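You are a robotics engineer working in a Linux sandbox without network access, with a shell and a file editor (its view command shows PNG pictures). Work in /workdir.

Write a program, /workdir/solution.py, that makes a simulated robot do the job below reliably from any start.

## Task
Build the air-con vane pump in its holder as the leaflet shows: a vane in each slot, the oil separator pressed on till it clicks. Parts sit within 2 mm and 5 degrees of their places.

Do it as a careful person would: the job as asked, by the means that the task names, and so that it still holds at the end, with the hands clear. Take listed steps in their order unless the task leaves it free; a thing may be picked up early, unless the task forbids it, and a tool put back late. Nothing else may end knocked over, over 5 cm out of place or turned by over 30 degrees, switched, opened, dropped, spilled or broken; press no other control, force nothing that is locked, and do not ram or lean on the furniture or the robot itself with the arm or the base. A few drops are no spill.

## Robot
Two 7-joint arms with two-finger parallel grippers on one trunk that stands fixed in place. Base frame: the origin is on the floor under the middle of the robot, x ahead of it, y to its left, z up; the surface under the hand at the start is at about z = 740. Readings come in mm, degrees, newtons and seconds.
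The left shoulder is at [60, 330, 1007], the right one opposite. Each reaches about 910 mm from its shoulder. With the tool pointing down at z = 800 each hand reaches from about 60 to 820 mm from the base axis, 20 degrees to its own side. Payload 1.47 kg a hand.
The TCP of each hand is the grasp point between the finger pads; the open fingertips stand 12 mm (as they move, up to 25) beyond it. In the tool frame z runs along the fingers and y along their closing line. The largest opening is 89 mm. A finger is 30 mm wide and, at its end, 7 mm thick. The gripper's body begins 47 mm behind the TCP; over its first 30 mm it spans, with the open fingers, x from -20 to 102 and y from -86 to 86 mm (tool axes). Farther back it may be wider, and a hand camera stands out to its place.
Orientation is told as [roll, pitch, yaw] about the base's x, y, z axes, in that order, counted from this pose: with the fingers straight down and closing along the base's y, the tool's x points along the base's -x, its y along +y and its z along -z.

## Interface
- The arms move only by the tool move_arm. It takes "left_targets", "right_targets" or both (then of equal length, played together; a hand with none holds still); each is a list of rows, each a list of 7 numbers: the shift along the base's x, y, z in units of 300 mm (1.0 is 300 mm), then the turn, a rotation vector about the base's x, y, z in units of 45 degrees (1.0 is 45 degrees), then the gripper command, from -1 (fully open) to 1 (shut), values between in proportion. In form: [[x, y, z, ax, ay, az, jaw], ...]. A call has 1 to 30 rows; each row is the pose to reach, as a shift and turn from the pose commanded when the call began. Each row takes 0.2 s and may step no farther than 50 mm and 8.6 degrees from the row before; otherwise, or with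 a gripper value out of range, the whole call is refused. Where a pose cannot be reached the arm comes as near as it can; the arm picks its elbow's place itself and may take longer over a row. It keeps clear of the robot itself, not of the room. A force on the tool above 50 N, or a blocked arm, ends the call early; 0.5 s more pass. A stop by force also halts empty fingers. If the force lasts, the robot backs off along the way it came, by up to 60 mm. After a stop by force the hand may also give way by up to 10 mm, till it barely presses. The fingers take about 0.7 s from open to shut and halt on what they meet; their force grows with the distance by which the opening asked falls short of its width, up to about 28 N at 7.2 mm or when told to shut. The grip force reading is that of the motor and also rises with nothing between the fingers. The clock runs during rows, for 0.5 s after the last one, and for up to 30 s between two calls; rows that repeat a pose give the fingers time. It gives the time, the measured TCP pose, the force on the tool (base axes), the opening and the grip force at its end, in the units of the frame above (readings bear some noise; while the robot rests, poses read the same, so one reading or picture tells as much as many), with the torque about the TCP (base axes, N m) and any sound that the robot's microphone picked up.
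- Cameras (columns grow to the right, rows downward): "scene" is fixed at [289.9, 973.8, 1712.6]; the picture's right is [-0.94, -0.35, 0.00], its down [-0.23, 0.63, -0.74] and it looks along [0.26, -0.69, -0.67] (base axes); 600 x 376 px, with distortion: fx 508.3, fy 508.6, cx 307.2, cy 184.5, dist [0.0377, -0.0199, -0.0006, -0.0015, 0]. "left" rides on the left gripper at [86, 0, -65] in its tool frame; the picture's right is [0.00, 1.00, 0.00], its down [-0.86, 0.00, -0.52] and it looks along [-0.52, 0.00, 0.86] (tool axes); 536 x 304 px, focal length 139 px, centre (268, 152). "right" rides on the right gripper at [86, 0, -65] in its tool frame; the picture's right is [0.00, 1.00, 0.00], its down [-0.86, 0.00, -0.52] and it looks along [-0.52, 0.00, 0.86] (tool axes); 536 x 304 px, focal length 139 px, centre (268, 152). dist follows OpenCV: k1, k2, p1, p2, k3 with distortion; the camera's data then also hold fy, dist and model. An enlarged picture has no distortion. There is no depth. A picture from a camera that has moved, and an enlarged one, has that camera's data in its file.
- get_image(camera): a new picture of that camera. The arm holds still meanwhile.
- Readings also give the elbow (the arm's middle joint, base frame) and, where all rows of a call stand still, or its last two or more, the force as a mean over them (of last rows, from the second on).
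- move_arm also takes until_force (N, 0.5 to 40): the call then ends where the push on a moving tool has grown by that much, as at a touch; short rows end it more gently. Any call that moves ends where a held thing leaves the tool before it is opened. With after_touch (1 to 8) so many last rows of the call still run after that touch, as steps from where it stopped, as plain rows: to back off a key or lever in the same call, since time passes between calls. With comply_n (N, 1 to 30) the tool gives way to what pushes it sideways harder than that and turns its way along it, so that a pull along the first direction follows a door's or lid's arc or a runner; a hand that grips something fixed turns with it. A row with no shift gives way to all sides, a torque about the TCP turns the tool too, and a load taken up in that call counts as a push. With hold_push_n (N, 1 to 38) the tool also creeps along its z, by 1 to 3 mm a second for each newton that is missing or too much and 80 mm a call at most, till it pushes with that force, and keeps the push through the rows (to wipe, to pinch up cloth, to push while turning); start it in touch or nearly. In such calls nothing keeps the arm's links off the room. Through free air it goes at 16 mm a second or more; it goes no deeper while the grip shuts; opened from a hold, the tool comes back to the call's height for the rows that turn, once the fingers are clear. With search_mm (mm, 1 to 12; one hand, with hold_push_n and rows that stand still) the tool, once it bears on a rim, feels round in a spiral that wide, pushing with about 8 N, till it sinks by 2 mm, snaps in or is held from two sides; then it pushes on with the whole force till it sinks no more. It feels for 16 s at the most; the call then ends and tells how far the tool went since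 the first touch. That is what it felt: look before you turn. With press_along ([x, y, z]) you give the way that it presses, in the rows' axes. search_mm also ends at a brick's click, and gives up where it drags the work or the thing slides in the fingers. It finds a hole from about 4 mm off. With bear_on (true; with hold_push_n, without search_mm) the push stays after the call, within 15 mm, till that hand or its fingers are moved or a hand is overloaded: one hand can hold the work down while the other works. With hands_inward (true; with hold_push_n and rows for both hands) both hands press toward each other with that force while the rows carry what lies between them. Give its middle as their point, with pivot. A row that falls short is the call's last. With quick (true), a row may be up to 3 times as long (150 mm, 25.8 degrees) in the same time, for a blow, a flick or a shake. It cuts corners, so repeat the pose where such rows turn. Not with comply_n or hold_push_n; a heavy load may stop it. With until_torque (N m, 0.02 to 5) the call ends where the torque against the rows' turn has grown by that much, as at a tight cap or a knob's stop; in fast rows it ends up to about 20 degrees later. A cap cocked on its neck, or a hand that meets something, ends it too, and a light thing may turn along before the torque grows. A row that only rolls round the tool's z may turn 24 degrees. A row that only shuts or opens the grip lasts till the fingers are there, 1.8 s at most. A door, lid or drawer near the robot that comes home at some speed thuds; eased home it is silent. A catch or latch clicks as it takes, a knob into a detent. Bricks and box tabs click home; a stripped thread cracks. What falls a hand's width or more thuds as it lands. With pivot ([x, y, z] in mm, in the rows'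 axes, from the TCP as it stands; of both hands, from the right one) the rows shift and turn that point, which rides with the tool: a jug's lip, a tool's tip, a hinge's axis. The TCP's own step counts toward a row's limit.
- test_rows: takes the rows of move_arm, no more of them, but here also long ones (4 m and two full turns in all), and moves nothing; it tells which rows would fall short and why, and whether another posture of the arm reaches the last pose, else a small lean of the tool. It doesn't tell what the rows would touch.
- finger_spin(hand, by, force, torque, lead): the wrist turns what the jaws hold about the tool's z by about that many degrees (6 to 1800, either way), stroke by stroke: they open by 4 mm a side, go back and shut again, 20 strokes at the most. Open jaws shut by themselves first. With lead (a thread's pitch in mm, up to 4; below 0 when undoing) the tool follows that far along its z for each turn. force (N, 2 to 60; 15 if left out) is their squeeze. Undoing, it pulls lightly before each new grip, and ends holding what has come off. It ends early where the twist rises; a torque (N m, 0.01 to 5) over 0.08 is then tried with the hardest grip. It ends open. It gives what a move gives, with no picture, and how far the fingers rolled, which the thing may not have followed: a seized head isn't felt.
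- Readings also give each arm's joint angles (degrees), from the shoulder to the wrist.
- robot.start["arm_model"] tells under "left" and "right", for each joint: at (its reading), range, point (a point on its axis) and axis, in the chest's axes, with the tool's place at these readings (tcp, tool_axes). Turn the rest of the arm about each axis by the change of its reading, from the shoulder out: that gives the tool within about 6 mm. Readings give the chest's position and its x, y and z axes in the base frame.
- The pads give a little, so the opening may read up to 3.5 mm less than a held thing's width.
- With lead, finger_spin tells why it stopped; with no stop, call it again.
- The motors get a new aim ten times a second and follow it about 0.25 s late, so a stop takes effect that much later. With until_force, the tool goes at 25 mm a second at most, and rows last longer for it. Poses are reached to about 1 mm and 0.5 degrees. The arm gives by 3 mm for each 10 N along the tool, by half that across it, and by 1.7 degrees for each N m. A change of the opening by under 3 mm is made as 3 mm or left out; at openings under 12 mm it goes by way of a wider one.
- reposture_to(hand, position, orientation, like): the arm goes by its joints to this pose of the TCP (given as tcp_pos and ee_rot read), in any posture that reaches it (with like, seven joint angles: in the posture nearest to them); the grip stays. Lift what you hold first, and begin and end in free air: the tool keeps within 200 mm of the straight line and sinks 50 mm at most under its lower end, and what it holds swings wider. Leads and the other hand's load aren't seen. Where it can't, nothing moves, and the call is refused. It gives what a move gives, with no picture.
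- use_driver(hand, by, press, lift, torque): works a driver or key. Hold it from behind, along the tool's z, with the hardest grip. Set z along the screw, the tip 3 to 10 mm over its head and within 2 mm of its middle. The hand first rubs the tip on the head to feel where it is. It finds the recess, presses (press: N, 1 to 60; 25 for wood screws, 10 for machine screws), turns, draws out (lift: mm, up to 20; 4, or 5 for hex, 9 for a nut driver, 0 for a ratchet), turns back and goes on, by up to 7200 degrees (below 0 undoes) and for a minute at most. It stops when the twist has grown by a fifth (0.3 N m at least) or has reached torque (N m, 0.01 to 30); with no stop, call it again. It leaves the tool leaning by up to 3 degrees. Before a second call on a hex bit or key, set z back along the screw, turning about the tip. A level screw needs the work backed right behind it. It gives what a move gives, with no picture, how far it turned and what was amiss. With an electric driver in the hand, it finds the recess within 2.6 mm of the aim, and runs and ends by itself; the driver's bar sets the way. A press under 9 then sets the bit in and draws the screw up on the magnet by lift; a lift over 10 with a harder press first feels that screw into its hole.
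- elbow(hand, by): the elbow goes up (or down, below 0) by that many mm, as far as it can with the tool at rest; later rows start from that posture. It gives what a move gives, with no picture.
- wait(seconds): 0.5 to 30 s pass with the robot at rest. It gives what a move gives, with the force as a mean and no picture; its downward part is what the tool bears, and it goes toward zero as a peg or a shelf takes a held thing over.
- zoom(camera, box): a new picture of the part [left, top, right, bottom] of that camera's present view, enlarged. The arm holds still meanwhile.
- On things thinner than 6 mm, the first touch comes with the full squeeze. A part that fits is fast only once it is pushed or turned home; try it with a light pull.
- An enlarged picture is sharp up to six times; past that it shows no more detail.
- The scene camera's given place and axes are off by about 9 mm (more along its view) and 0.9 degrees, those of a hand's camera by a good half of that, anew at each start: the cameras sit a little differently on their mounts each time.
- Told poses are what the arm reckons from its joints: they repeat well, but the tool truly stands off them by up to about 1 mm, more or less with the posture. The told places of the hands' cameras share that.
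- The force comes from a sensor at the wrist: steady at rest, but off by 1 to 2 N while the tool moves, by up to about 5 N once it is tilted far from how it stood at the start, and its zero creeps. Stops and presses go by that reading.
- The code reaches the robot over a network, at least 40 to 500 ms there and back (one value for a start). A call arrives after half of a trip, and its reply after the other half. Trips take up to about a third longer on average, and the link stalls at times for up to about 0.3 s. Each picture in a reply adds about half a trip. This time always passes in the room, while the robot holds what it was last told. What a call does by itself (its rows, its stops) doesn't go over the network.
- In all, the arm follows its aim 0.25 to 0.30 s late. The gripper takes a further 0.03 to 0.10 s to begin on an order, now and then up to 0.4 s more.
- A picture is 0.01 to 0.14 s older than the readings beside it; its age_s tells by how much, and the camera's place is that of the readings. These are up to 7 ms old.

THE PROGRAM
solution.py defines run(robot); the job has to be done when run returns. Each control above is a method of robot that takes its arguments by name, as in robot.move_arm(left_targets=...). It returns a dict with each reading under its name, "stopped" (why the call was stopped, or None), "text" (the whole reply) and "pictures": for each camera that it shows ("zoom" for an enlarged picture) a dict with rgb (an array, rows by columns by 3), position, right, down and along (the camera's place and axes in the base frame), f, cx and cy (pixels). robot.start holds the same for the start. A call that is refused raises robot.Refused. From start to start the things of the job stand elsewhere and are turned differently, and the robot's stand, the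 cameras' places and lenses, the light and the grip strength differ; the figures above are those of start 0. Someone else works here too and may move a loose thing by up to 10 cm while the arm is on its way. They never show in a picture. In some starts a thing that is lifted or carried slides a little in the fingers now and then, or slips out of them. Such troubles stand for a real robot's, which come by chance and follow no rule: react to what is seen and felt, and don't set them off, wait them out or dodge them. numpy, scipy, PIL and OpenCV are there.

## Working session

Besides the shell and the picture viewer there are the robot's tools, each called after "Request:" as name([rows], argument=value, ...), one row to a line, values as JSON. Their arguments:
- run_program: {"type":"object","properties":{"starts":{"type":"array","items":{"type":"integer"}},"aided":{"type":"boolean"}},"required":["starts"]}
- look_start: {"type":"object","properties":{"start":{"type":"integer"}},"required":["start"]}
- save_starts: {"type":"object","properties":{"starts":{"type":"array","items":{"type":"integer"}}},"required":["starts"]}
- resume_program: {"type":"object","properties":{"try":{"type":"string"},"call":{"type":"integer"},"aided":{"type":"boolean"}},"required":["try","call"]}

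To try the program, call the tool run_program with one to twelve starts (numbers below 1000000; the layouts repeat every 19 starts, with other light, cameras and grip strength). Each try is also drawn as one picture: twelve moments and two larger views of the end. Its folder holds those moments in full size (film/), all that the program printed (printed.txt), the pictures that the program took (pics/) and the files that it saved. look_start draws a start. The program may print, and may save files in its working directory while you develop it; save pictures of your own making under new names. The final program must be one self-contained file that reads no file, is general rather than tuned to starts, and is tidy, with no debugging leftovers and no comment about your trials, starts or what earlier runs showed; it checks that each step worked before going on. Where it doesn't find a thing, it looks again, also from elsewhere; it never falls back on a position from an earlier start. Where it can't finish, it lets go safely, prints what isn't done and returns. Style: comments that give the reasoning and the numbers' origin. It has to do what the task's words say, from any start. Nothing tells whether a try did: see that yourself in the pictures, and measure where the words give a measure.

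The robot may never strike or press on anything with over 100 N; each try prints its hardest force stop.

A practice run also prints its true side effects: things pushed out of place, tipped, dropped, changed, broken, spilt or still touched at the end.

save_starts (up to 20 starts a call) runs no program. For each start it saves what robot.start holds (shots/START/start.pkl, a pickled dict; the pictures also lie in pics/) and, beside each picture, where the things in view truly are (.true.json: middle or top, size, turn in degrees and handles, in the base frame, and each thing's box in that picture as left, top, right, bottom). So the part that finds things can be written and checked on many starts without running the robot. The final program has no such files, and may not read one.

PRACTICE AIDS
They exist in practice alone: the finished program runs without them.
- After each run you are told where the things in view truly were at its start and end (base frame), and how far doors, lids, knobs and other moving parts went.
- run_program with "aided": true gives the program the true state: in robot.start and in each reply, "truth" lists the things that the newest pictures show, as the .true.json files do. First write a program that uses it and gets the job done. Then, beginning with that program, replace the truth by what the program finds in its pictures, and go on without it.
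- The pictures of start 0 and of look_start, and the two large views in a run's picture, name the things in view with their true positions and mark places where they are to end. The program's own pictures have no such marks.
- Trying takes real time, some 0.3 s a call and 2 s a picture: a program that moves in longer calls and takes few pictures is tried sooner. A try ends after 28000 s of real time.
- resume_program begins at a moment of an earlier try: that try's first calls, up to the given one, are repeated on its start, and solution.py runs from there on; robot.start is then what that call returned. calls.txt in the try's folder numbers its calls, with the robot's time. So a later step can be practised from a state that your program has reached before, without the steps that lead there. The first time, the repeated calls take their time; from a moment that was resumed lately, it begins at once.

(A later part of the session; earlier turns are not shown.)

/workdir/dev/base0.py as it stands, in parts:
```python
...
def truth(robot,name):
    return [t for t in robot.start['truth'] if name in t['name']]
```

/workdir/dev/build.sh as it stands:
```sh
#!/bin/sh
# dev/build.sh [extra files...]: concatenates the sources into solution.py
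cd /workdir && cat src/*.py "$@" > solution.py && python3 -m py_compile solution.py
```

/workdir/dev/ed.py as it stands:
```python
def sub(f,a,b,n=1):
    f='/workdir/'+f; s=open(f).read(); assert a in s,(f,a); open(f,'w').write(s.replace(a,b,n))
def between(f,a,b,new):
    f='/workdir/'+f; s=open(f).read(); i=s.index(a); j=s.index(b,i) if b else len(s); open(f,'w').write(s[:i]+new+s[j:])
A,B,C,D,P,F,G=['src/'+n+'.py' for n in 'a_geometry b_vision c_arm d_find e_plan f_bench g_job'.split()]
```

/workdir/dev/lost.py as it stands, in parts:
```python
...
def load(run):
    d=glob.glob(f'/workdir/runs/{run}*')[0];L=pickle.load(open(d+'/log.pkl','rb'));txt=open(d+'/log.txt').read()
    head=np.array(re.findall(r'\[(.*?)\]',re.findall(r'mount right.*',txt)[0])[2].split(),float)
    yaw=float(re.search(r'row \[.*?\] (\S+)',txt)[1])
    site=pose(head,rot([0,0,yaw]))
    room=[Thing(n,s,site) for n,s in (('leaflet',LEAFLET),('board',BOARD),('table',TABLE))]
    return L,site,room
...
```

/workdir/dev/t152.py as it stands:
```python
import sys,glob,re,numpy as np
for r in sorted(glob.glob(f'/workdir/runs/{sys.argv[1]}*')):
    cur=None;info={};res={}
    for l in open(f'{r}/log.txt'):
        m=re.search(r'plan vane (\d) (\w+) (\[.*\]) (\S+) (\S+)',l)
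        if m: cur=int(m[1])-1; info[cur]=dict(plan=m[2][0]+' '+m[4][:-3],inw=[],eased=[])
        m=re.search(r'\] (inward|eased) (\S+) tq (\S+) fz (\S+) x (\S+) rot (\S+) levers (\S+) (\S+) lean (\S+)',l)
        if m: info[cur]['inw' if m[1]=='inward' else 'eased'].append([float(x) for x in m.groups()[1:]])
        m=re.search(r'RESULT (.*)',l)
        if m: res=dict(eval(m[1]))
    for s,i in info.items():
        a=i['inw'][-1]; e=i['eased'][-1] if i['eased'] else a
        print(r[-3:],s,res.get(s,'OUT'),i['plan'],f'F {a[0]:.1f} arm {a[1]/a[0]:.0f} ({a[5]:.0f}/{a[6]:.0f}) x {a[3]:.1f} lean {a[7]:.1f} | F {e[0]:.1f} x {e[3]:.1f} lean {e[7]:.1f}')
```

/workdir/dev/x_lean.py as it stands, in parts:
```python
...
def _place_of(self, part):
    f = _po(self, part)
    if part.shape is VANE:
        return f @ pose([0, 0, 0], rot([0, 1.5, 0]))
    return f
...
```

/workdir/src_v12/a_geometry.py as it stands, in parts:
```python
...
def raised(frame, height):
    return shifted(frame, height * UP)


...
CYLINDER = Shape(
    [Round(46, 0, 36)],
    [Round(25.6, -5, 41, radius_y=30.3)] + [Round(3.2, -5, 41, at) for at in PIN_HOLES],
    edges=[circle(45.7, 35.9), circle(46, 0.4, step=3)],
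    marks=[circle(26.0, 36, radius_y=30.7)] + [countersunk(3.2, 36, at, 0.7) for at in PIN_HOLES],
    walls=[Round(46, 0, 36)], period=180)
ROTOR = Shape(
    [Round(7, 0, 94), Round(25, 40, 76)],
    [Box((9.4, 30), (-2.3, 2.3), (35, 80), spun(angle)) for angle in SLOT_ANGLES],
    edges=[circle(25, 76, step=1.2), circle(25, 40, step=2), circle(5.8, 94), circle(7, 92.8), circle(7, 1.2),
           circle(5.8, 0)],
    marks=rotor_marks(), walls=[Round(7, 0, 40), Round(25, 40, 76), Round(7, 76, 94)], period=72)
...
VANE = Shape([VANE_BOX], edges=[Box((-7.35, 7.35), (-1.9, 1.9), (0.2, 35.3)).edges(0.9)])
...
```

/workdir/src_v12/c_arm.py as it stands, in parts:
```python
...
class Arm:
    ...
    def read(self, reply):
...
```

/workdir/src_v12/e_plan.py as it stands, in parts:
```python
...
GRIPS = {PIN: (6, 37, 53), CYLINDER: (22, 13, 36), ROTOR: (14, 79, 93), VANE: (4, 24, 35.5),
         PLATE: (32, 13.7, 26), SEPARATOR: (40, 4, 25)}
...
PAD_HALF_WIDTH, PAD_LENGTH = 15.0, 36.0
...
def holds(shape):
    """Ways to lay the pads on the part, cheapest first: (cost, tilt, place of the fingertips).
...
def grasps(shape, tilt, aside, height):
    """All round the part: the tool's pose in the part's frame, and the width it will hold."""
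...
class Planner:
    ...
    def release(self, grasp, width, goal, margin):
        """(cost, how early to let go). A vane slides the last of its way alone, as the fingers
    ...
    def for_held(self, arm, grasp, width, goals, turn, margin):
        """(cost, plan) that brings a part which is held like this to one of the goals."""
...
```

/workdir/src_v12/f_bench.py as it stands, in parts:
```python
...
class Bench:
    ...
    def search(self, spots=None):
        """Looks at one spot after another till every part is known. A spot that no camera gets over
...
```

```bash
cd /workdir; python3 -c "import mujoco" 2>&1 | tail -1; cat > dev/t153.py <<'E'
import pickle,sys,glob,re,numpy as np,os
for r in sorted(sum([glob.glob(f'/workdir/runs/{a}*') for a in sys.argv[1:]],[])):
    T=pickle.load(open(f'{r}/truth.pkl','rb'))
    S={}
    for k,tr in T:
        ro=[t for t in tr if 'rotor' in t['name']]
        if not ro or abs(ro[0]['centre'][2]-805)>1: continue
        c=np.array(ro[0]['centre'])
        for t in tr:
            d=np.array(t['centre'])-c
            if t['name']=='sliding vane' and np.hypot(*d[:2])<26:
                s=int(round((np.degrees(np.arctan2(d[1],d[0]))+90)/72))%5
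                S.setdefault(s,[]).append(f"v{k}:{np.hypot(*d[:2]):.1f}"+(f"(held t{t['tilt']})" if d[2]>13 else ''))
    print(r[-3:])
    for s,v in sorted(S.items()): print('  ',-90+72*s,*v)
E
python3 dev/t153.py 057_start162 057_start183 057_start180 057_start193; grep -E "plan vane|down|slid|eased|TROUBLE" runs/057_start183/log.txt | cut -c1-150
```

```text
162
   -90 v48:20.0(held t1) v49:17.0 v50:17.0 v51:17.0 v52:17.0 v53:17.0
   -18 v52:19.3(held t2) v53:17.1
   54 v38:18.6(held t1) v39:17.0 v40:17.0 v41:17.0 v42:17.0 v43:17.0 v44:17.0 v45:17.0 v46:17.0 v47:17.0 v48:17.0 v49:17.0 v50:17.0 v51:17.0 v52:17.0 v53:17.0
   126 v41:16.6(held t2) v42:16.6 v43:16.6 v44:16.6 v45:16.6 v46:16.6 v47:16.6 v48:16.6 v49:16.6 v50:16.6 v51:16.6 v52:16.6 v53:16.6
   198 v45:17.1(held t3)
180
   -90 v60:20.0(held t1) v61:18.0 v62:18.0 v63:18.0 v64:18.0
   -18 v63:19.0(held t2) v64:18.0
   54 v38:18.4(held t2) v39:17.8 v40:17.8 v41:17.8 v42:17.8 v43:17.8 v44:17.8 v45:17.0 v46:17.0 v47:17.0 v48:17.0 v49:17.0 v50:17.0 v51:17.0 v52:17.0 v53:17.0 v54:17.0 v55:17.0 v56:17.0 v57:17.0 v58:17.0 v59:17.0 v60:17.0 v61:16.4 v62:16.4 v63:16.4 v64:17.0
   126 v41:18.0(held t2) v44:18.0(held t2) v45:22.2 v46:22.2 v47:22.2 v48:22.2 v49:22.2 v50:22.2 v51:22.2 v52:22.2 v53:22.2 v54:22.2 v55:22.2 v56:22.2 v57:22.2 v58:22.2 v59:22.2 v60:22.2 v61:22.8 v62:22.8 v63:22.8 v64:22.2
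   198 v47:17.1(held t0) v50:19.0(held t3) v51:18.0 v52:18.0 v53:18.0 v54:18.0 v55:18.0 v56:18.0 v57:18.0 v58:18.0 v59:18.0 v60:18.0 v61:19.0 v62:19.0 v63:19.0 v64:18.0
183
   -90 v55:19.0(held t1)
   -18 v58:18.4(held t1)
   54 v61:18.6(held t1) v62:18.6
   126 v43:18.0(held t1) v44:15.8 v45:15.8 v46:15.8 v47:15.8 v48:15.8 v49:15.8 v50:15.8 v51:15.8 v52:15.8 v53:17.2 v54:17.2 v55:17.2 v56:17.2 v57:17.2 v58:17.2 v59:16.6 v60:16.6 v61:16.6 v62:17.2
   198 v52:18.0(held t1) v53:22.1 v54:22.1 v55:22.1 v56:22.1 v57:22.1 v58:22.1 v59:20.9 v60:20.9 v61:20.9 v62:21.2
193
   -90 v76:19.0(held t3) v77:18.0
   -18 v39:18.0(held t2) v40:20.2 v41:20.2 v42:20.2 v43:20.2 v44:20.2 v45:20.2 v46:19.9 v47:19.9 v48:19.9 v49:19.9 v50:19.9 v51:19.9 v52:19.9 v53:19.9 v54:19.9 v55:19.9 v56:19.9 v57:19.9 v58:19.9 v59:19.9 v60:19.9 v61:19.9 v62:19.9 v63:19.9 v64:19.9 v65:19.9 v66:19.9 v67:19.9 v68:19.9 v69:19.9 v70:19.9 v71:19.9 v72:19.9 v73:19.0 v74:19.0 v75:19.0 v76:19.0 v77:19.0
   54 v42:17.2(held t1) v45:18.4(held t2) v46:17.2 v47:17.2 v48:17.2 v49:17.2 v50:17.2 v51:17.2 v52:17.2 v53:17.2 v54:17.2 v55:17.2 v56:17.2 v57:17.2 v58:17.2 v59:17.2 v60:17.2 v61:17.2 v62:17.2 v63:17.2 v64:17.2 v65:17.2 v66:17.2 v67:17.2 v68:17.2 v69:17.2 v70:17.2 v71:17.2 v72:17.2 v73:17.2 v74:17.2 v75:17.2 v76:17.2 v77:17.2
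   126 v61:20.2(held t2) v62:19.4 v63:19.4 v64:19.4 v65:19.4 v66:19.4 v67:19.4 v68:19.4 v69:19.4 v70:19.4 v71:19.4 v72:19.4 v73:20.0 v74:20.0 v75:20.0 v76:20.0 v77:20.0
   198 v72:18.7(held t3) v73:17.7 v74:17.7 v75:17.7 v76:17.7 v77:17.7
[222s c101 v31] TROUBLE the rotor has slipped out of the fingers
[342s c151 v39] down [-0.22 -0.02 -0.26 -0.1   0.1  -0.22] [-0.8 -0.2  0.4] short -0.26
[347s c156 v40] plan vane 1 right [ 6.   -0.   48.75] 0.00 16 4
[379s c180 v43] down [ 0.3   0.02 16.49 -0.03  0.03  0.33] [ 0.5 -0.1  0.2] short 0.49
[381s c183 v43] eased 1.11 tq -80.25 fz -0.10 x 1.58 rot -0.10 levers 48.56 28.63 lean 1.33
[382s c184 v43] eased -0.27 tq -14.95 fz 0.10 x 1.00 rot -0.00 levers 48.54 28.43 lean 1.43
[389s c189 v43] plan vane 2 right [-4.5   0.   48.75] 0.00 14 4
[420s c209 v46] slid [-1.75  0.06 -0.93  0.14  0.53  0.  ]
[420s c209 v46] TROUBLE the vane 2 can't be put in as it is held
[459s c231 v49] plan vane 2 right [-6.    0.   48.75] 0.00 16 4
[527s c258 v52] down [ 0.02  0.3  14.84  0.16 -0.21  0.26] [ 0.1 -0.1  0. ] short -1.16
[528s c260 v52] eased 0.63 tq -50.73 fz 0.00 x 0.41 rot 0.00 levers 48.58 28.05 lean 1.61
[529s c261 v52] eased -0.38 tq -44.83 fz 0.10 x -0.35 rot 0.10 levers 48.57 27.95 lean 1.71
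[535s c266 v52] plan vane 3 right [-6.    0.   48.75] 0.00 16 4
[569s c289 v55] down [-0.05  0.09 15.51 -0.02  0.04 -0.24] [ 0.2 -0.3  0.2] short -0.49
[572s c292 v55] eased 0.60 tq -40.43 fz -0.10 x 1.50 rot -0.00 levers 48.52 27.73 lean 1.47
[572s c293 v55] eased -0.20 tq -10.32 fz 0.10 x 0.90 rot 0.10 levers 48.51 27.83 lean 1.57
[578s c298 v55] plan vane 4 right [-6.    0.   48.75] 0.00 16 4
[611s c322 v58] down [-0.59 -0.14 16.14  0.29  0.09 -0.21] [ 0.2 -0.4  0.2] short 0.14
[613s c324 v58] eased -0.32 tq -3.16 fz -0.30 x -0.10 rot 0.10 levers 48.50 28.98 lean 1.91
[619s c329 v58] plan vane 5 right [ 6.   -0.   48.75] 0.00 16 4
[652s c353 v61] down [-0.28  0.2  15.74 -0.1  -0.14  0.16] [-0.3 -0.4  0. ] short -0.26
[655s c357 v61] eased 1.22 tq -8.07 fz 0.10 x 2.60 rot 0.00 levers 48.43 28.67 lean 1.59
[656s c358 v61] eased 0.24 tq 31.66 fz 0.20 x 1.18 rot 0.10 levers 48.41 28.27 lean 1.69
```

```bash
cd /workdir; sed -i 's/rot(\[0, 1.5, 0\])/rot([0, 4.0, 0])/' dev/x_lean.py; dev/build.sh dev/dbg.py dev/x_lean.py
```

```text
(no output)
```

Request:
run_program(starts=[162,183,186,187,184,195,180,192,182,185], aided=true)

```text
start 162: the program ran to its end; ended at 737 s after 356 calls; force stops 0; side effects: none; picture: runs/058_start162/film.png
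truly, at the start (base frame, mm): dowel pin middle [577.0, 155.0, 779.0], turned -90.0 degrees; dowel pin middle [632.0, 155.0, 779.0], turned -90.0 degrees; oval-bore cylinder middle [563.0, 290.0, 770.0], turned 121.0 degrees; slotted rotor middle [667.0, -112.0, 799.0], turned -18.0 degrees; sliding vane middle [597.0, -60.0, 770.0], turned -90.0 degrees; sliding vane middle [597.0, -98.0, 770.0], turned -90.0 degrees; sliding vane middle [597.0, -136.0, 770.0], turned -90.0 degrees; sliding vane middle [597.0, -174.0, 770.0], turned -90.0 degrees; sliding vane middle [597.0, -212.0, 770.0], turned -90.0 degrees; compressor rear plate middle [773.0, -129.0, 765.0], turned 76.0 degrees; oil separator middle [742.0, -228.0, 770.0], turned -132.0 degrees; compressor front head middle [647.0, 40.0, 776.0], turned -90.0 degrees; red work board middle [677.0, 40.0, 766.0], turned -90.0 degrees
truly, at the end (base frame, mm): oval-bore cylinder middle [563.0, 290.0, 770.0], turned 121.0 degrees; slotted rotor middle [647.0, 40.0, 805.0], turned -19.0 degrees; sliding vane middle [657.0, 54.0, 816.0], turned -126.0 degrees; sliding vane middle [637.0, 54.0, 816.0], turned -54.0 degrees; sliding vane middle [631.0, 35.0, 816.0], turned 18.0 degrees; sliding vane middle [647.0, 21.0, 816.0], turned -90.0 degrees; sliding vane middle [665.0, 34.0, 816.0], turned -19.0 degrees; compressor rear plate middle [773.0, -129.0, 765.0], turned 76.0 degrees; oil separator middle [742.0, -228.0, 770.0], turned -132.0 degrees; yellow patch lead middle [605.0, 790.0, 742.0]
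Not fitted: dowel pin 1, dowel pin 2, cylinder, rear plate, oil separator.

start 183: the program ran to its end; ended at 506 s after 299 calls; force stops 0; side effects: none; picture: runs/058_start183/film.png
truly, at the start (base frame, mm): dowel pin middle [527.0, 155.0, 779.0], turned -90.0 degrees; dowel pin middle [582.0, 155.0, 779.0], turned -90.0 degrees; oval-bore cylinder middle [461.0, 64.0, 767.0], turned -60.0 degrees; slotted rotor middle [733.0, 204.0, 799.0], turned -131.0 degrees; sliding vane middle [547.0, -60.0, 770.0], turned -90.0 degrees; sliding vane middle [547.0, -98.0, 770.0], turned -90.0 degrees; sliding vane middle [547.0, -136.0, 770.0], turned -90.0 degrees; sliding vane middle [547.0, -174.0, 770.0], turned -90.0 degrees; sliding vane middle [547.0, -212.0, 770.0], turned -90.0 degrees; compressor rear plate middle [472.0, -130.0, 764.0], turned 17.0 degrees; oil separator middle [647.0, 138.0, 770.0], turned 167.0 degrees; compressor front head middle [597.0, 40.0, 776.0], turned -90.0 degrees; red work board middle [627.0, 40.0, 766.0], turned -90.0 degrees
truly, at the end (base frame, mm): dowel pin middle [527.0, 155.0, 779.0], turned -90.0 degrees; dowel pin middle [582.0, 155.0, 779.0], turned -90.0 degrees; oval-bore cylinder middle [461.0, 64.0, 767.0], turned -60.0 degrees; slotted rotor middle [597.0, 41.0, 805.0], turned -162.0 degrees; sliding vane middle [614.0, 35.0, 816.0], turned -18.0 degrees; sliding vane middle [607.0, 55.0, 816.0], turned -126.0 degrees; sliding vane middle [587.0, 54.0, 816.0], turned -53.0 degrees; sliding vane middle [579.0, 35.0, 816.0], turned 18.0 degrees; sliding vane middle [597.0, 24.0, 816.0], turned -90.0 degrees; compressor rear plate middle [472.0, -130.0, 764.0], turned 17.0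 degrees; oil separator middle [647.0, 138.0, 770.0], turned 167.0 degrees; yellow patch lead middle [555.0, 790.0, 742.0]; yellow banana plug middle [688.0, 764.0, 746.0], turned 90.0 degrees
Not fitted: dowel pin 1, dowel pin 2, cylinder, rear plate, oil separator.

start 186: the program ran to its end; ended at 660 s after 360 calls; force stops 0; side effects: none; picture: runs/058_start186/film.png
truly, at the start (base frame, mm): dowel pin middle [577.0, 105.0, 779.0], turned -90.0 degrees; dowel pin middle [632.0, 105.0, 779.0], turned -90.0 degrees; oval-bore cylinder middle [492.0, 170.0, 765.0], turned -14.0 degrees; slotted rotor middle [773.0, -143.0, 799.0], turned -107.0 degrees; sliding vane middle [597.0, -110.0, 770.0], turned -90.0 degrees; sliding vane middle [597.0, -148.0, 770.0], turned -90.0 degrees; sliding vane middle [597.0, -186.0, 770.0], turned -90.0 degrees; sliding vane middle [597.0, -224.0, 770.0], turned -90.0 degrees; sliding vane middle [597.0, -262.0, 770.0], turned -90.0 degrees; compressor rear plate middle [733.0, -303.0, 762.0], turned 26.0 degrees; oil separator middle [480.0, -179.0, 758.0], turned -18.0 degrees; compressor front head middle [647.0, -10.0, 776.0], turned -90.0 degrees
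truly, at the end (base frame, mm): oval-bore cylinder middle [492.0, 170.0, 765.0], turned -14.0 degrees; slotted rotor middle [647.0, -9.0, 805.0], turned -19.0 degrees; sliding vane middle [631.0, -14.0, 816.0], turned -163.0 degrees; sliding vane middle [647.0, -28.0, 816.0], turned -91.0 degrees; sliding vane middle [663.0, -15.0, 816.0], turned 162.0 degrees; sliding vane middle [657.0, 4.0, 816.0], turned -127.0 degrees; sliding vane middle [638.0, 5.0, 816.0], turned -56.0 degrees; compressor rear plate middle [733.0, -303.0, 762.0], turned 26.0 degrees; oil separator middle [480.0, -179.0, 758.0], turned -18.0 degrees; yellow patch lead middle [605.0, 740.0, 742.0]; yellow banana plug middle [738.0, 714.0, 746.0], turned 90.0 degrees
Not fitted: dowel pin 1, dowel pin 2, cylinder, rear plate, oil separator.

start 187: the program ran to its end; ended at 826 s after 418 calls; force stops 0; side effects: none; picture: runs/058_start187/film.png
truly, at the start (base frame, mm): dowel pin middle [527.0, 205.0, 779.0], turned -90.0 degrees; dowel pin middle [582.0, 205.0, 779.0], turned -90.0 degrees; oval-bore cylinder middle [497.0, 341.0, 770.0], turned -151.0 degrees; slotted rotor middle [494.0, -12.0, 799.0], turned 91.0 degrees; sliding vane middle [547.0, -10.0, 770.0], turned -90.0 degrees; sliding vane middle [547.0, -48.0, 770.0], turned -90.0 degrees; sliding vane middle [547.0, -86.0, 770.0], turned -90.0 degrees; sliding vane middle [547.0, -124.0, 770.0], turned -90.0 degrees; sliding vane middle [547.0, -162.0, 770.0], turned -90.0 degrees; compressor rear plate middle [465.0, -181.0, 763.0], turned 14.0 degrees; oil separator middle [654.0, -41.0, 770.0], turned 170.0 degrees; compressor front head middle [597.0, 90.0, 776.0], turned -90.0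 degrees; red work board middle [627.0, 90.0, 766.0], turned -90.0 degrees
truly, at the end (base frame, mm): dowel pin middle [582.0, 205.0, 779.0], turned -90.0 degrees; oval-bore cylinder middle [497.0, 341.0, 770.0], turned -151.0 degrees; slotted rotor middle [597.0, 90.0, 805.0], turned 126.0 degrees; sliding vane middle [608.0, 104.0, 816.0], turned -127.0 degrees; sliding vane middle [587.0, 104.0, 816.0], turned -55.0 degrees; sliding vane middle [581.0, 85.0, 816.0], turned 18.0 degrees; sliding vane middle [597.0, 72.0, 816.0], turned -91.0 degrees; sliding vane middle [613.0, 85.0, 816.0], turned -18.0 degrees; compressor rear plate middle [465.0, -181.0, 763.0], turned 14.0 degrees; oil separator middle [654.0, -41.0, 770.0], turned 170.0 degrees; yellow patch lead middle [556.0, 840.0, 742.0]
Not fitted: dowel pin 1, dowel pin 2, cylinder, rear plate, oil separator.

start 184: the program ran to its end; ended at 565 s after 328 calls; force stops 0; side effects: none; picture: runs/058_start184/film.png
truly, at the start (base frame, mm): dowel pin middle [582.0, 205.0, 779.0], turned -90.0 degrees; oval-bore cylinder middle [459.0, 308.0, 767.0], turned 160.0 degrees; slotted rotor middle [687.0, 137.0, 799.0], turned 75.0 degrees; sliding vane middle [547.0, -10.0, 770.0], turned -90.0 degrees; sliding vane middle [547.0, -48.0, 770.0], turned -90.0 degrees; sliding vane middle [547.0, -86.0, 770.0], turned -90.0 degrees; sliding vane middle [547.0, -124.0, 770.0], turned -90.0 degrees; sliding vane middle [547.0, -162.0, 770.0], turned -90.0 degrees; compressor rear plate middle [633.0, -141.0, 765.0], turned -97.0 degrees; oil separator middle [400.0, -103.0, 758.0], turned -58.0 degrees; compressor front head middle [597.0, 90.0, 776.0], turned -90.0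 degrees; red work board middle [627.0, 90.0, 766.0], turned -90.0 degrees
truly, at the end (base frame, mm): dowel pin middle [582.0, 205.0, 779.0], turned -90.0 degrees; oval-bore cylinder middle [459.0, 308.0, 767.0], turned 160.0 degrees; slotted rotor middle [597.0, 91.0, 805.0], turned 53.0 degrees; sliding vane middle [613.0, 85.0, 816.0], turned -19.0 degrees; sliding vane middle [609.0, 106.0, 816.0], turned -126.0 degrees; sliding vane middle [588.0, 104.0, 816.0], turned -54.0 degrees; sliding vane middle [580.0, 85.0, 816.0], turned 17.0 degrees; sliding vane middle [597.0, 73.0, 816.0], turned -91.0 degrees; compressor rear plate middle [633.0, -141.0, 765.0], turned -97.0 degrees; oil separator middle [400.0, -103.0, 758.0], turned -58.0 degrees; yellow patch lead middle [555.0, 840.0, 742.0]
Not fitted: dowel pin 1, dowel pin 2, cylinder, rear plate, oil separator.

start 195: the program ran to its end; ended at 552 s after 318 calls; force stops 0; side effects: none; picture: runs/058_start195/film.png
truly, at the start (base frame, mm): dowel pin middle [577.0, 105.0, 779.0], turned -90.0 degrees; dowel pin middle [632.0, 105.0, 779.0], turned -90.0 degrees; oval-bore cylinder middle [776.0, 234.0, 770.0], turned 91.0 degrees; slotted rotor middle [510.0, 83.0, 787.0], turned 116.0 degrees; sliding vane middle [597.0, -110.0, 770.0], turned -90.0 degrees; sliding vane middle [597.0, -148.0, 770.0], turned -90.0 degrees; sliding vane middle [597.0, -186.0, 770.0], turned -90.0 degrees; sliding vane middle [597.0, -224.0, 770.0], turned -90.0 degrees; sliding vane middle [597.0, -262.0, 770.0], turned -90.0 degrees; compressor rear plate middle [546.0, -341.0, 753.0], turned -73.0 degrees; oil separator middle [552.0, -210.0, 770.0], turned 132.0 degrees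; compressor front head middle [647.0, -10.0, 776.0], turned -90.0 degrees; red work board middle [677.0, -10.0, 766.0], turned -90.0 degrees
truly, at the end (base frame, mm): dowel pin middle [577.0, 105.0, 779.0], turned -90.0 degrees; dowel pin middle [632.0, 105.0, 779.0], turned -90.0 degrees; oval-bore cylinder middle [776.0, 234.0, 770.0], turned 91.0 degrees; slotted rotor middle [647.0, -10.0, 805.0], turned 126.0 degrees; sliding vane middle [657.0, 5.0, 816.0], turned -126.0 degrees; sliding vane middle [637.0, 4.0, 816.0], turned -55.0 degrees; sliding vane middle [631.0, -15.0, 816.0], turned 17.0 degrees; sliding vane middle [647.0, -27.0, 816.0], turned -91.0 degrees; sliding vane middle [666.0, -16.0, 816.0], turned -19.0 degrees; compressor rear plate middle [546.0, -341.0, 753.0], turned -73.0 degrees; oil separator middle [552.0, -210.0, 770.0], turned 132.0 degrees; yellow patch lead middle [605.0, 740.0, 742.0]; yellow banana plug middle [738.0, 714.0, 746.0], turned 90.0 degrees
Not fitted: dowel pin 1, dowel pin 2, cylinder, rear plate, oil separator.

start 180: the program ran to its end; ended at 903 s after 478 calls; force stops 0; side effects: none; picture: runs/058_start180/film.png
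truly, at the start (base frame, mm): dowel pin middle [627.0, 255.0, 779.0], turned -90.0 degrees; dowel pin middle [682.0, 255.0, 779.0], turned -90.0 degrees; oval-bore cylinder middle [690.0, 362.0, 770.0], turned 137.0 degrees; slotted rotor middle [825.0, 347.0, 799.0], turned 126.0 degrees; sliding vane middle [647.0, 40.0, 770.0], turned -90.0 degrees; sliding vane middle [647.0, 2.0, 770.0], turned -90.0 degrees; sliding vane middle [647.0, -36.0, 770.0], turned -90.0 degrees; sliding vane middle [647.0, -74.0, 770.0], turned -90.0 degrees; sliding vane middle [647.0, -112.0, 770.0], turned -90.0 degrees; compressor rear plate middle [727.0, -200.0, 753.0], turned -120.0 degrees; oil separator middle [538.0, 21.0, 758.0], turned -48.0 degrees; compressor front head middle [697.0, 140.0, 776.0], turned -90.0 degrees
truly, at the end (base frame, mm): dowel pin middle [627.0, 255.0, 779.0], turned -90.0 degrees; dowel pin middle [682.0, 255.0, 779.0], turned -90.0 degrees; oval-bore cylinder middle [690.0, 362.0, 770.0], turned 137.0 degrees; slotted rotor middle [697.0, 140.0, 805.0], turned 127.0 degrees; sliding vane middle [708.0, 155.0, 816.0], turned -125.0 degrees; sliding vane middle [687.0, 154.0, 816.0], turned -53.0 degrees; sliding vane middle [681.0, 134.0, 816.0], turned 19.0 degrees; sliding vane middle [697.0, 122.0, 816.0], turned -89.0 degrees; sliding vane middle [764.0, 118.0, 759.0], turned 11.0 degrees; compressor rear plate middle [727.0, -200.0, 753.0], turned -120.0 degrees; oil separator middle [538.0, 21.0, 758.0], turned -48.0 degrees
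Not fitted: dowel pin 1, dowel pin 2, cylinder, rear plate, oil separator.

start 192: the program ran to its end; ended at 597 s after 306 calls; force stops 0; side effects: none; picture: runs/058_start192/film.png
truly, at the start (base frame, mm): dowel pin middle [527.0, 205.0, 779.0], turned -90.0 degrees; dowel pin middle [582.0, 205.0, 779.0], turned -90.0 degrees; oval-bore cylinder middle [469.0, 128.0, 768.0], turned 27.0 degrees; slotted rotor middle [747.0, 177.0, 799.0], turned -129.0 degrees; sliding vane middle [547.0, -10.0, 770.0], turned -90.0 degrees; sliding vane middle [547.0, -48.0, 770.0], turned -90.0 degrees; sliding vane middle [547.0, -86.0, 770.0], turned -90.0 degrees; sliding vane middle [547.0, -124.0, 770.0], turned -90.0 degrees; sliding vane middle [547.0, -162.0, 770.0], turned -90.0 degrees; compressor rear plate middle [474.0, -192.0, 763.0], turned 173.0 degrees; oil separator middle [666.0, -200.0, 765.0], turned 28.0 degrees; compressor front head middle [597.0, 90.0, 776.0], turned -90.0 degrees; red work board middle [627.0, 90.0, 766.0], turned -90.0 degrees
truly, at the end (base frame, mm): dowel pin middle [582.0, 205.0, 779.0], turned -90.0 degrees; oval-bore cylinder middle [469.0, 128.0, 768.0], turned 27.0 degrees; slotted rotor middle [597.0, 90.0, 805.0], turned -161.0 degrees; sliding vane middle [614.0, 85.0, 816.0], turned -17.0 degrees; sliding vane middle [608.0, 104.0, 816.0], turned -125.0 degrees; sliding vane middle [587.0, 104.0, 816.0], turned -53.0 degrees; sliding vane middle [581.0, 84.0, 816.0], turned 18.0 degrees; sliding vane middle [597.0, 73.0, 816.0], turned -90.0 degrees; compressor rear plate middle [474.0, -192.0, 763.0], turned 173.0 degrees; oil separator middle [666.0, -200.0, 765.0], turned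 28.0 degrees; yellow patch lead middle [555.0, 840.0, 742.0]
Not fitted: dowel pin 1, dowel pin 2, cylinder, rear plate, oil separator.

start 182: the program ran to its end; ended at 733 s after 380 calls; force stops 0; side effects: none; picture: runs/058_start182/film.png
truly, at the start (base frame, mm): dowel pin middle [577.0, 155.0, 779.0], turned -90.0 degrees; dowel pin middle [632.0, 155.0, 779.0], turned -90.0 degrees; oval-bore cylinder middle [536.0, 260.0, 770.0], turned 117.0 degrees; slotted rotor middle [790.0, 264.0, 799.0], turned 145.0 degrees; sliding vane middle [597.0, -60.0, 770.0], turned -90.0 degrees; sliding vane middle [597.0, -98.0, 770.0], turned -90.0 degrees; sliding vane middle [597.0, -136.0, 770.0], turned -90.0 degrees; sliding vane middle [597.0, -174.0, 770.0], turned -90.0 degrees; sliding vane middle [597.0, -212.0, 770.0], turned -90.0 degrees; compressor rear plate middle [678.0, -246.0, 763.0], turned -123.0 degrees; oil separator middle [541.0, 44.0, 770.0], turned 111.0 degrees; compressor front head middle [647.0, 40.0, 776.0], turned -90.0 degrees; red work board middle [677.0, 40.0, 766.0], turned -90.0 degrees
truly, at the end (base frame, mm): dowel pin middle [577.0, 155.0, 779.0], turned -90.0 degrees; dowel pin middle [632.0, 155.0, 779.0], turned -90.0 degrees; oval-bore cylinder middle [536.0, 260.0, 770.0], turned 117.0 degrees; slotted rotor middle [647.0, 41.0, 805.0], turned 124.0 degrees; sliding vane middle [664.0, 35.0, 816.0], turned -19.0 degrees; sliding vane middle [657.0, 54.0, 816.0], turned -127.0 degrees; sliding vane middle [638.0, 55.0, 816.0], turned -55.0 degrees; sliding vane middle [629.0, 35.0, 816.0], turned -163.0 degrees; sliding vane middle [647.0, 22.0, 816.0], turned -92.0 degrees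; compressor rear plate middle [678.0, -246.0, 763.0], turned -123.0 degrees; oil separator middle [541.0, 44.0, 770.0], turned 111.0 degrees; yellow patch lead middle [605.0, 790.0, 742.0]
Not fitted: dowel pin 1, dowel pin 2, cylinder, rear plate, oil separator.

start 185: the program ran to its end; ended at 532 s after 308 calls; force stops 0; side effects: none; picture: runs/058_start185/film.png
truly, at the start (base frame, mm): dowel pin middle [527.0, 105.0, 779.0], turned -90.0 degrees; dowel pin middle [582.0, 105.0, 779.0], turned -90.0 degrees; oval-bore cylinder middle [695.0, 228.0, 770.0], turned 104.0 degrees; slotted rotor middle [734.0, 94.0, 799.0], turned 125.0 degrees; sliding vane middle [547.0, -110.0, 770.0], turned -90.0 degrees; sliding vane middle [547.0, -148.0, 770.0], turned -90.0 degrees; sliding vane middle [547.0, -186.0, 770.0], turned -90.0 degrees; sliding vane middle [547.0, -224.0, 770.0], turned -90.0 degrees; sliding vane middle [547.0, -262.0, 770.0], turned -90.0 degrees; compressor rear plate middle [459.0, -247.0, 762.0], turned 166.0 degrees; oil separator middle [442.0, -107.0, 758.0], turned -175.0 degrees; compressor front head middle [597.0, -10.0, 776.0], turned -90.0 degrees
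truly, at the end (base frame, mm): dowel pin middle [582.0, 105.0, 779.0], turned -90.0 degrees; oval-bore cylinder middle [695.0, 228.0, 770.0], turned 104.0 degrees; slotted rotor middle [597.0, -10.0, 805.0], turned 126.0 degrees; sliding vane middle [607.0, 4.0, 816.0], turned -126.0 degrees; sliding vane middle [587.0, 4.0, 816.0], turned -54.0 degrees; sliding vane middle [581.0, -15.0, 816.0], turned -162.0 degrees; sliding vane middle [597.0, -27.0, 816.0], turned -90.0 degrees; sliding vane middle [614.0, -15.0, 816.0], turned -18.0 degrees; compressor rear plate middle [459.0, -247.0, 762.0], turned 166.0 degrees; oil separator middle [442.0, -107.0, 758.0], turned -175.0 degrees; yellow patch lead middle [555.0, 740.0, 742.0]; yellow banana plug middle [688.0, 714.0, 746.0], turned 90.0 degrees; yellow banana plug middle [688.0, 766.0, 746.0], turned 90.0 degrees
Not fitted: dowel pin 1, dowel pin 2, cylinder, rear plate, oil separator.
```

```bash
cd /workdir; python3 dev/t152.py 058 | sort -k3,3 | tail -12; python3 dev/t152.py 058 | awk '{print $3}' | sort | tr '\n' ' '; echo; grep -E "plan vane 5" -A40 runs/058_start180/log.txt | grep -vE "#" | tail -14| cut -c1-150; python3 dev/t153.py 058_start180 | grep -- "-18 "
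```

```text
187 3 18.0 r 90 F 1.7 arm -12 (48/31) x 0.3 lean 4.5 | F -1.4 x 1.0 lean 4.6
195 0 18.0 r 8 F 2.4 arm -40 (51/29) x 0.8 lean 3.9 | F -0.1 x -0.1 lean 4.1
180 0 18.6 l 0 F 2.1 arm -68 (48/30) x 2.8 lean 3.4 | F -0.7 x 2.6 lean 3.6
162 3 19.0 r 0 F 2.1 arm -29 (48/29) x 1.5 lean 3.8 | F 0.1 x 0.7 lean 4.0
162 4 19.0 r 16 F 2.1 arm -72 (52/32) x 1.5 lean 3.6 | F -0.5 x 0.8 lean 3.9
182 3 19.0 r 0 F 2.9 arm -36 (48/28) x 1.2 lean 3.8 | F 0.0 x 0.3 lean 4.0
182 4 19.0 r 90 F 1.4 arm -57 (50/30) x 0.2 lean 4.3 | F -0.2 x -0.1 lean 4.5
183 3 19.0 r 0 F 1.9 arm -48 (49/28) x 1.1 lean 3.6 | F 0.0 x 0.3 lean 3.9
186 1 19.0 r 0 F 3.3 arm -42 (48/28) x 1.0 lean 3.5 | F -0.2 x -0.1 lean 3.9
184 1 19.2 l 0 F 2.1 arm -47 (48/29) x 1.4 lean 3.6 | F -0.4 x 1.1 lean 3.8
195 4 19.9 r 8 F 1.4 arm -46 (48/30) x 1.3 lean 3.8 | F -0.3 x 0.5 lean 4.0
180 4 OUT l 90 F 1.4 arm -71 (51/40) x 0.5 lean 3.5 | F 0.1 x 0.5 lean 3.5
15.8 16.4 16.4 16.4 16.6 16.6 16.8 16.8 16.8 16.8 16.8 16.8 17.0 17.0 17.0 17.0 17.1 17.1 17.1 17.1 17.2 17.2 17.2 17.2 17.2 17.2 17.2 17.2 17.2 17.7 17.7 17.8 17.8 18.0 18.0 18.0 18.0 18.0 18.0 18.0 18.6 19.0 19.0 19.0 19.0 19.0 19.0 19.2 19.9 OUT 
[796s c423 v69] passing [10.02 -0.   50.28] 56.00 16.96 72.96
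[818s c432 v71] offered [-0.25  0.51  0.22 -0.69  1.6  -0.13] 0.71
[828s c440 v71] gripped vane 5 3.90 4 [2.1 0.4 5.6]
[854s c450 v72] in hand [ 0.02 -0.44  0.01 -0.27 -0.   -0.  ] 0.62 3.90 [-1.4  0.1 -1.4]
[854s c450 v72] ends [1.   0.99]
[862s c454 v73] side [ 0.3   0.33 -0.41  0.    0.    0.05] 0.66
[862s c454 v73] slid [-0.2  -0.39  1.04 -0.61  0.85 -0.03]
[868s c458 v74] pump [-1.65 -1.96 -0.16  0.    0.    0.08] 0.55
[873s c462 v74] down [ 0.66 -0.04 23.41 -0.14 -0.31  0.47] [-1.6  0.1 -1.2] short -0.59
[874s c463 v74] inward 1.36 tq -96.39 fz -1.10 x 0.54 rot -0.10 levers 51.14 39.51 lean 3.45
[875s c464 v74] eased 0.12 tq -34.48 fz 0.10 x 0.45 rot 0.00 levers 51.15 39.61 lean 3.55
[877s c466 v74] dropped 0.00
[899s c477 v75] RESULT [(0, 18.6), (1, 17.2), (2, 17.1), (3, 18.0)]
[903s c478 v75] end; cpu 394.26 elbow min y -353.90
   -18 v74:18.7(held t176)
```

```bash
cd /workdir; cat > dev/t154.py <<'E'
import glob,re,numpy as np,os
n=0;sl=[];dr=0;hand=[]
for r in sorted(glob.glob('/workdir/runs/0[3-5]*')):
    if not os.path.exists(f'{r}/log.txt'): continue
    cur=None
    for l in open(f'{r}/log.txt'):
        m=re.search(r'\] plan (.*) (left|right) (\[.*\]) (\S+) (\S+)',l)
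        if m:
            cur='vane' in m[1] and m[5]!='0'; n+=cur
        if not cur: continue
        m=re.search(r'\] slid \[(.*)\]',l)
        if m: sl.append([float(x) for x in m[1].split()]+[r[-12:]])
        m=re.search(r'\] in hand \[(.*?)\]',l)
        if m: hand.append([float(x) for x in m[1].split()])
        if 'slipped out' in l: dr+=1
print(n,'picks',dr,'drops',len(sl),'slid')
for s in sorted(sl,key=lambda s:s[2]):
    if np.hypot(s[0],s[2])>1.5: print([round(x,1) for x in (s[0],s[2],s[4])],end=' ')
h=np.array(hand);print();print(np.percentile(h[:,2],[1,5,25,50,75,95,99]))
E
python3 dev/t154.py; grep -n "BLOCK =" -A3 src/a_geometry.py; grep -n "GRIPS\[" src/*.py
```

```text
593 picks 139 drops 236 slid
[1.8, -3.5, -0.9] [1.9, -3.2, -2.3] [1.2, -2.5, 2.1] [1.9, -2.2, 0.3] [1.1, -2.1, -0.4] [0.2, -2.1, -2.1] [-1.4, -2.1, 0.4] [-0.4, -2.1, -0.3] [1.9, -2.0, 3.1] [-0.5, -2.0, 0.0] [1.0, -2.0, 0.3] [-0.7, -2.0, 0.5] [-0.3, -2.0, 0.2] [0.5, -2.0, 1.5] [-0.4, -2.0, -1.2] [0.4, -2.0, -0.4] [2.9, -1.9, -1.6] [-0.7, -1.9, 1.5] [0.7, -1.9, -1.2] [1.2, -1.8, -0.6] [0.5, -1.8, 0.9] [-1.1, -1.8, 0.7] [-0.2, -1.8, 4.9] [-0.5, -1.8, 1.1] [-0.5, -1.8, -5.1] [0.0, -1.7, -0.5] [0.1, -1.7, -0.6] [-0.0, -1.7, 0.4] [0.7, -1.7, 0.9] [-0.4, -1.7, -1.0] [0.9, -1.6, -1.0] [0.7, -1.6, 0.1] [-0.4, -1.6, -1.3] [0.7, -1.6, -0.0] [1.4, -1.6, 0.2] [0.1, -1.6, -0.3] [-0.0, -1.5, -0.1] [2.4, -1.5, -0.6] [1.6, -1.5, -2.1] [-0.8, -1.5, -0.6] [-0.3, -1.5, -1.9] [0.5, -1.4, -0.3] [1.1, -1.4, 0.8] [-1.3, -1.4, -2.0] [-2.6, -1.3, -2.5] [1.2, -1.3, -2.6] [-0.9, -1.3, 0.4] [2.1, -1.2, -0.3] [-1.5, -1.2, 0.2] [1.6, -1.2, -1.0] [1.6, -1.2, 0.2] [1.6, -1.2, -2.8] [1.2, -1.1, -0.0] [-1.2, -1.0, -2.2] [-1.8, -0.9, 0.5] [-2.0, -0.9, -0.6] [-1.4, -0.8, 0.4] [-1.8, -0.7, 1.0] [-2.0, -0.7, -2.8] [-1.4, -0.5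, -1.6] [-1.9, -0.1, -1.0] [1.5, 0.1, -0.0] [-1.6, 0.3, -0.4] [1.5, 0.3, -0.1] [-1.5, 0.6, -0.2] [-2.3, 0.7, -1.5] [-1.4, 0.9, -1.4] [-1.2, 0.9, -2.7] [1.6, 1.0, -0.0] [1.1, 1.6, 2.4] [-0.4, 1.8, 0.6] [-0.5, 2.8, 0.1] [1.1, 7.4, -0.1] 
[-0.1  -0.07 -0.03 -0.01  0.01  0.04  0.06]
271:BLOCK = Shape([BLOCK_BOX], [Box((-8, 8), (-2.5, 2.5), (0, 15))], edges=[BLOCK_BOX.edges(1.2)])
272-ROW_BOXES = [Box((-13.1, 13.1), (-7.1, 7.1), (0, 10), pose([*spot, BOARD_Z]) @ spun(90)) for spot in VANE_BLOCKS]
273-ROW = Shape(ROW_BOXES, edges=[box.edges(2) for box in ROW_BOXES])
274-STAND = Shape([Round(15.5, 0, 40)], [Round(7.4, 0, 45)], edges=[circle(15.5, 40), circle(15.5, 0)])
src/e_plan.py:47:    _, low, high = GRIPS[shape]
src/e_plan.py:67:    width, axes = GRIPS[shape][0], rot([0, tilt, 0]) @ FINGERS_DOWN
src/e_plan.py:86:    for width, low, high, places in SIDE_GRIPS[shape]:
```

```bash
cd /workdir; sed -n 200,232p src/e_plan.py; grep -n "def for_passing" -A48 src/e_plan.py; grep -n "holds(" src/*.py
```

```text
                break
            for _ in range(4):
                tool = shifted(tool, max(0.4 - self.room(tool, width), 0) * way_out(tool))
            x, _, z = apply(inverse(tool), line).T
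            contact = np.sum((np.abs(x) < PAD_HALF_WIDTH - 0.5) & (z < fingertip(width) - 1.4))
            # Fingers that only just pass the middle of a thick part would squeeze it out.
            contact *= part.shape in SMALL or z.min() < fingertip(width) - 5
            cost += 1.5 * max(14 - contact, 0) + 8 * max(2 - self.room(raised(tool, 3), width + 4), 0)
            if contact > 2 and self.room(tool, width) > 0.2 and cost < least:
                best, least = Plan(arm, inverse(part.pose) @ tool, width), cost
        return best

    def ways_out(self):
        """Level shifts that the lying part is free to make, those that gain the most room first."""
        part, ways = self.part, []
        ground = part.points()[:, 2].min()
        around = [thing for thing in self.others if thing.points()[:, 2].max() > ground + 2]
        tightest = min(clearance(part, around), 0) - 0.5
        for angle in range(0, 360, 20):
            for distance in range(8, 73, 8):
                moved = Thing("", part.shape, shifted(part.pose, distance * heading(angle)))
                room = clearance(moved, around, 20)
                if room < tightest:
                    break
                # The gripper is widest from 70 mm over its tips on.
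                above = min([70] + [thing.distance(moved.middle() + 70 * UP) for thing in around])
                falls = first_hits(self.others, moved.middle(), -UP)[2] < ground - 3
                ways.append((0.15 * distance - room - 0.6 * above + 15 * falls, distance * heading(angle)))
        return [shift for _, shift in sorted(ways, key=lambda way: way[0])]

    def for_dragging(self):
        """(hand, pose with the shut fingertips on the part, shift that brings it into the open), or
        None. The tool may lean; it then touches with one level edge of its tips, best across the part.
281:    def for_passing(self, giver, taker, goals, point):
282-        """The taker's plan and the part's pose as it changes hands near that point, or None."""
283-        given, best, least = inverse(giver.grasp), None, np.inf
284-        giving = [gripper(given, gap) for gap in (giver.width, opening(giver.width))]
285-        for hold_cost, *hold in holds(self.part.shape):
286-            if hold_cost > least:
287-                break
288-            for grasp, width in grasps(self.part.shape, *hold):
289-                cost, frame = self.meeting(giver, given, taker, grasp, point)
290-                if hold_cost + cost >= least:
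291-                    continue
292-                room = min(clearance(gripper(raised(grasp, back), gap), giving, 8)
293-                           for back, gap in ((0, width), (0, opening(width)), (40, WIDEST)))
294-                if room > 2.5:
295-                    extra, plan = self.for_held(taker, grasp, width, goals, taker.wrist_turn(frame @ grasp), 1.2)
296-                    cost += hold_cost + extra + 3 * (8 - room)
297-                    if cost < least:
298-                        best, least = (plan, frame), cost
299-        return best
300-
301-    def for_straightening(self):
302-        """(hand, two grasps) that take a seated pin along most of its length, crosswise, or None.
303-        The second one closes along the head's rim rather than toward its middle."""
304-        options = []
305-        for arm in self.arms:
306-            cheapest = [(np.inf, None, 0)] * 24
307-            for tilt in (0, 8, -8, 16, -16, 24, -24):
308-                for k, (grasp, width) in enumerate(grasps(PIN, tilt, -0.25 * tilt, 22 + 0.25 * abs(tilt))):
309-                    cost, turn = self.strain(arm, self.part.pose @ grasp, self.part.pose)
310-                    if cost + abs(tilt) < cheapest[k][0] and self.room(self.part.pose @ grasp, width) > 3:
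311-                        cheapest[k] = cost + abs(tilt), grasp, turn
312-            for k, side in itertools.product(range(24), (6, -6)):
313-                (cost, first, turn), (next_cost, second, next_turn) = cheapest[k], cheapest[(k + side) % 24]
314-                turning = abs(turn - arm.joints[6] - 180) + abs(next_turn - turn)
315-                cost += next_cost + 10 * arm.parked + 0.03 * turning + 30 * abs(heading(15 * (k + side))[1])
316-                options.append((cost, arm, (first, second)))
317-        cost, *best = min(options, key=lambda option: option[0])
318-        return best if cost < np.inf else None
319-
320-    def for_pressing(self, top):
321-        """(hand, pose) in which the shut fingertips lie on this point, or None. Where the tool has
322-        to tilt, its lowest edge goes 1.5 mm past the point, so that it can't slip off. The nearer
323-        shoulder presses harder."""
324-        options = []
325-        for arm, yaw, tilt in itertools.product(self.arms, range(0, 360, 15), (0, 8, -8, 16, -16)):
326-            axes = tool_axes(yaw) @ rot([0, tilt, 0])
327-            tool = pose(top - axes @ [-np.sign(tilt) * (PAD_HALF_WIDTH - 1.5), 0, fingertip(0)], axes)
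328-            cost, turn = self.strain(arm, tool, self.part.pose)
329-            cost += abs(tilt) + 0.03 * abs(turn - arm.joints[6] - 180) + 3 * arm.parked
src/e_plan.py:44:def holds(shape):
src/e_plan.py:170:        for hold_cost, *hold in holds(part.shape):
src/e_plan.py:285:        for hold_cost, *hold in holds(self.part.shape):
```

```bash
cd /workdir; python3 - <<'E'
exec(open('dev/ed.py').read())
between(P,'def holds(shape):','def grasps(shape','''def holds(shape):
    """Ways to lay the pads on the part, cheapest first: (cost, tilt, place of the fingertips).
    The tool may tilt about the closing line, which lengthens the arm's reach."""
    _, deepest, high = GRIPS[shape]
    across = np.linspace(-7, 7, 8) if shape is VANE else [0.0]
    kinds = [(deepest, tilt, 0.45) for tilt in range(0, 17 if shape is CYLINDER else 57, 8)]
    if shape is VANE:
        # Held by its top 7 mm, which the pads then have to cover well, a vane has less far to fall.
        kinds += [(high - 7, tilt, 0.7) for tilt in (0, 8, 16)]
    found = []
    for low, tilt, least in kinds:
        face = np.array([(x, z) for x in across for z in np.linspace(low, high, 16)])
        sine, cosine = np.sin(np.radians(tilt)), np.cos(np.radians(tilt))
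        for aside in np.arange(-15, 12.1, 1.5) if shape is not CYLINDER else [0.0]:
            # A tilted tool's lowest edge is less sure of its height.
            tip = np.array([aside, low + PAD_HALF_WIDTH * sine + 0.04 * tilt * (shape is ROTOR)])
            sideways, back = (face - tip) @ [cosine, -sine], (face - tip) @ [sine, cosine]
            inside = np.minimum(PAD_HALF_WIDTH - np.abs(sideways), 4 * np.minimum(back + 0.5, PAD_LENGTH - back))
            contact = np.clip(inside / 5, 0, 1).mean()
            if contact > least:
                cost = tilt + 30 * (1 - contact) + 0.2 * abs(sideways.mean())
                found += [(cost, sign * tilt, sign * tip[0], tip[1]) for sign in ((1, -1) if tilt else (1,))]
    return sorted(found)


''')
between(P,'    def release(self','    def for_held(','''    def release(self, grasp, width, goal, margin):
        """(cost, how early to let go). A vane falls the last of its way, as the fingers can't follow
        it; the shorter the fall, the less it hops. Room is rated 2 mm higher up, so that coming close
        to the rotor's top costs nothing."""
        options = [(np.inf, 0)]
        heights, spare = (np.arange(10, 31, 2), 2) if self.part.shape is VANE else ([0], 0)
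        for early in heights:
            room, rated = (self.room(raised(goal @ grasp, early + up), width) for up in (0, spare))
            if room > margin:
                options.append((1.5 * (early - heights[0]) + 3 * max(4 - rated, 0) + 3 * max(early - 24, 0), early))
        return min(options)

''')
E
sed -i 's/rot(\[0, 4.0, 0\])/rot([0, 3.0, 0])/' dev/x_lean.py; dev/build.sh dev/dbg.py dev/x_lean.py
cd /tmp && python3 - <<'E'
import glob
exec(''.join(open(f).read() for f in sorted(glob.glob('/workdir/src/*.py'))))
print([tuple(round(float(x),1) for x in h) for h in holds(VANE) if h[3]-15*abs(np.sin(np.radians(h[1])))>28 and h[1]>=0])
E
```

```text
[(1.6, 0.0, 0.0, 28.5), (1.9, 0.0, -1.5, 28.5), (1.9, 0.0, 1.5, 28.5), (2.2, 0.0, -3.0, 28.5), (2.2, 0.0, 3.0, 28.5), (3.5, 0.0, -4.5, 28.5), (3.5, 0.0, 4.5, 28.5), (5.5, 0.0, -6.0, 28.5), (5.5, 0.0, 6.0, 28.5), (8.3, 0.0, -7.5, 28.5), (8.3, 0.0, 7.5, 28.5), (16.7, 8.0, -3.0, 30.6), (16.8, 8.0, -4.5, 30.6), (17.2, 8.0, -1.5, 30.6), (17.7, 8.0, -6.0, 30.6)]
```

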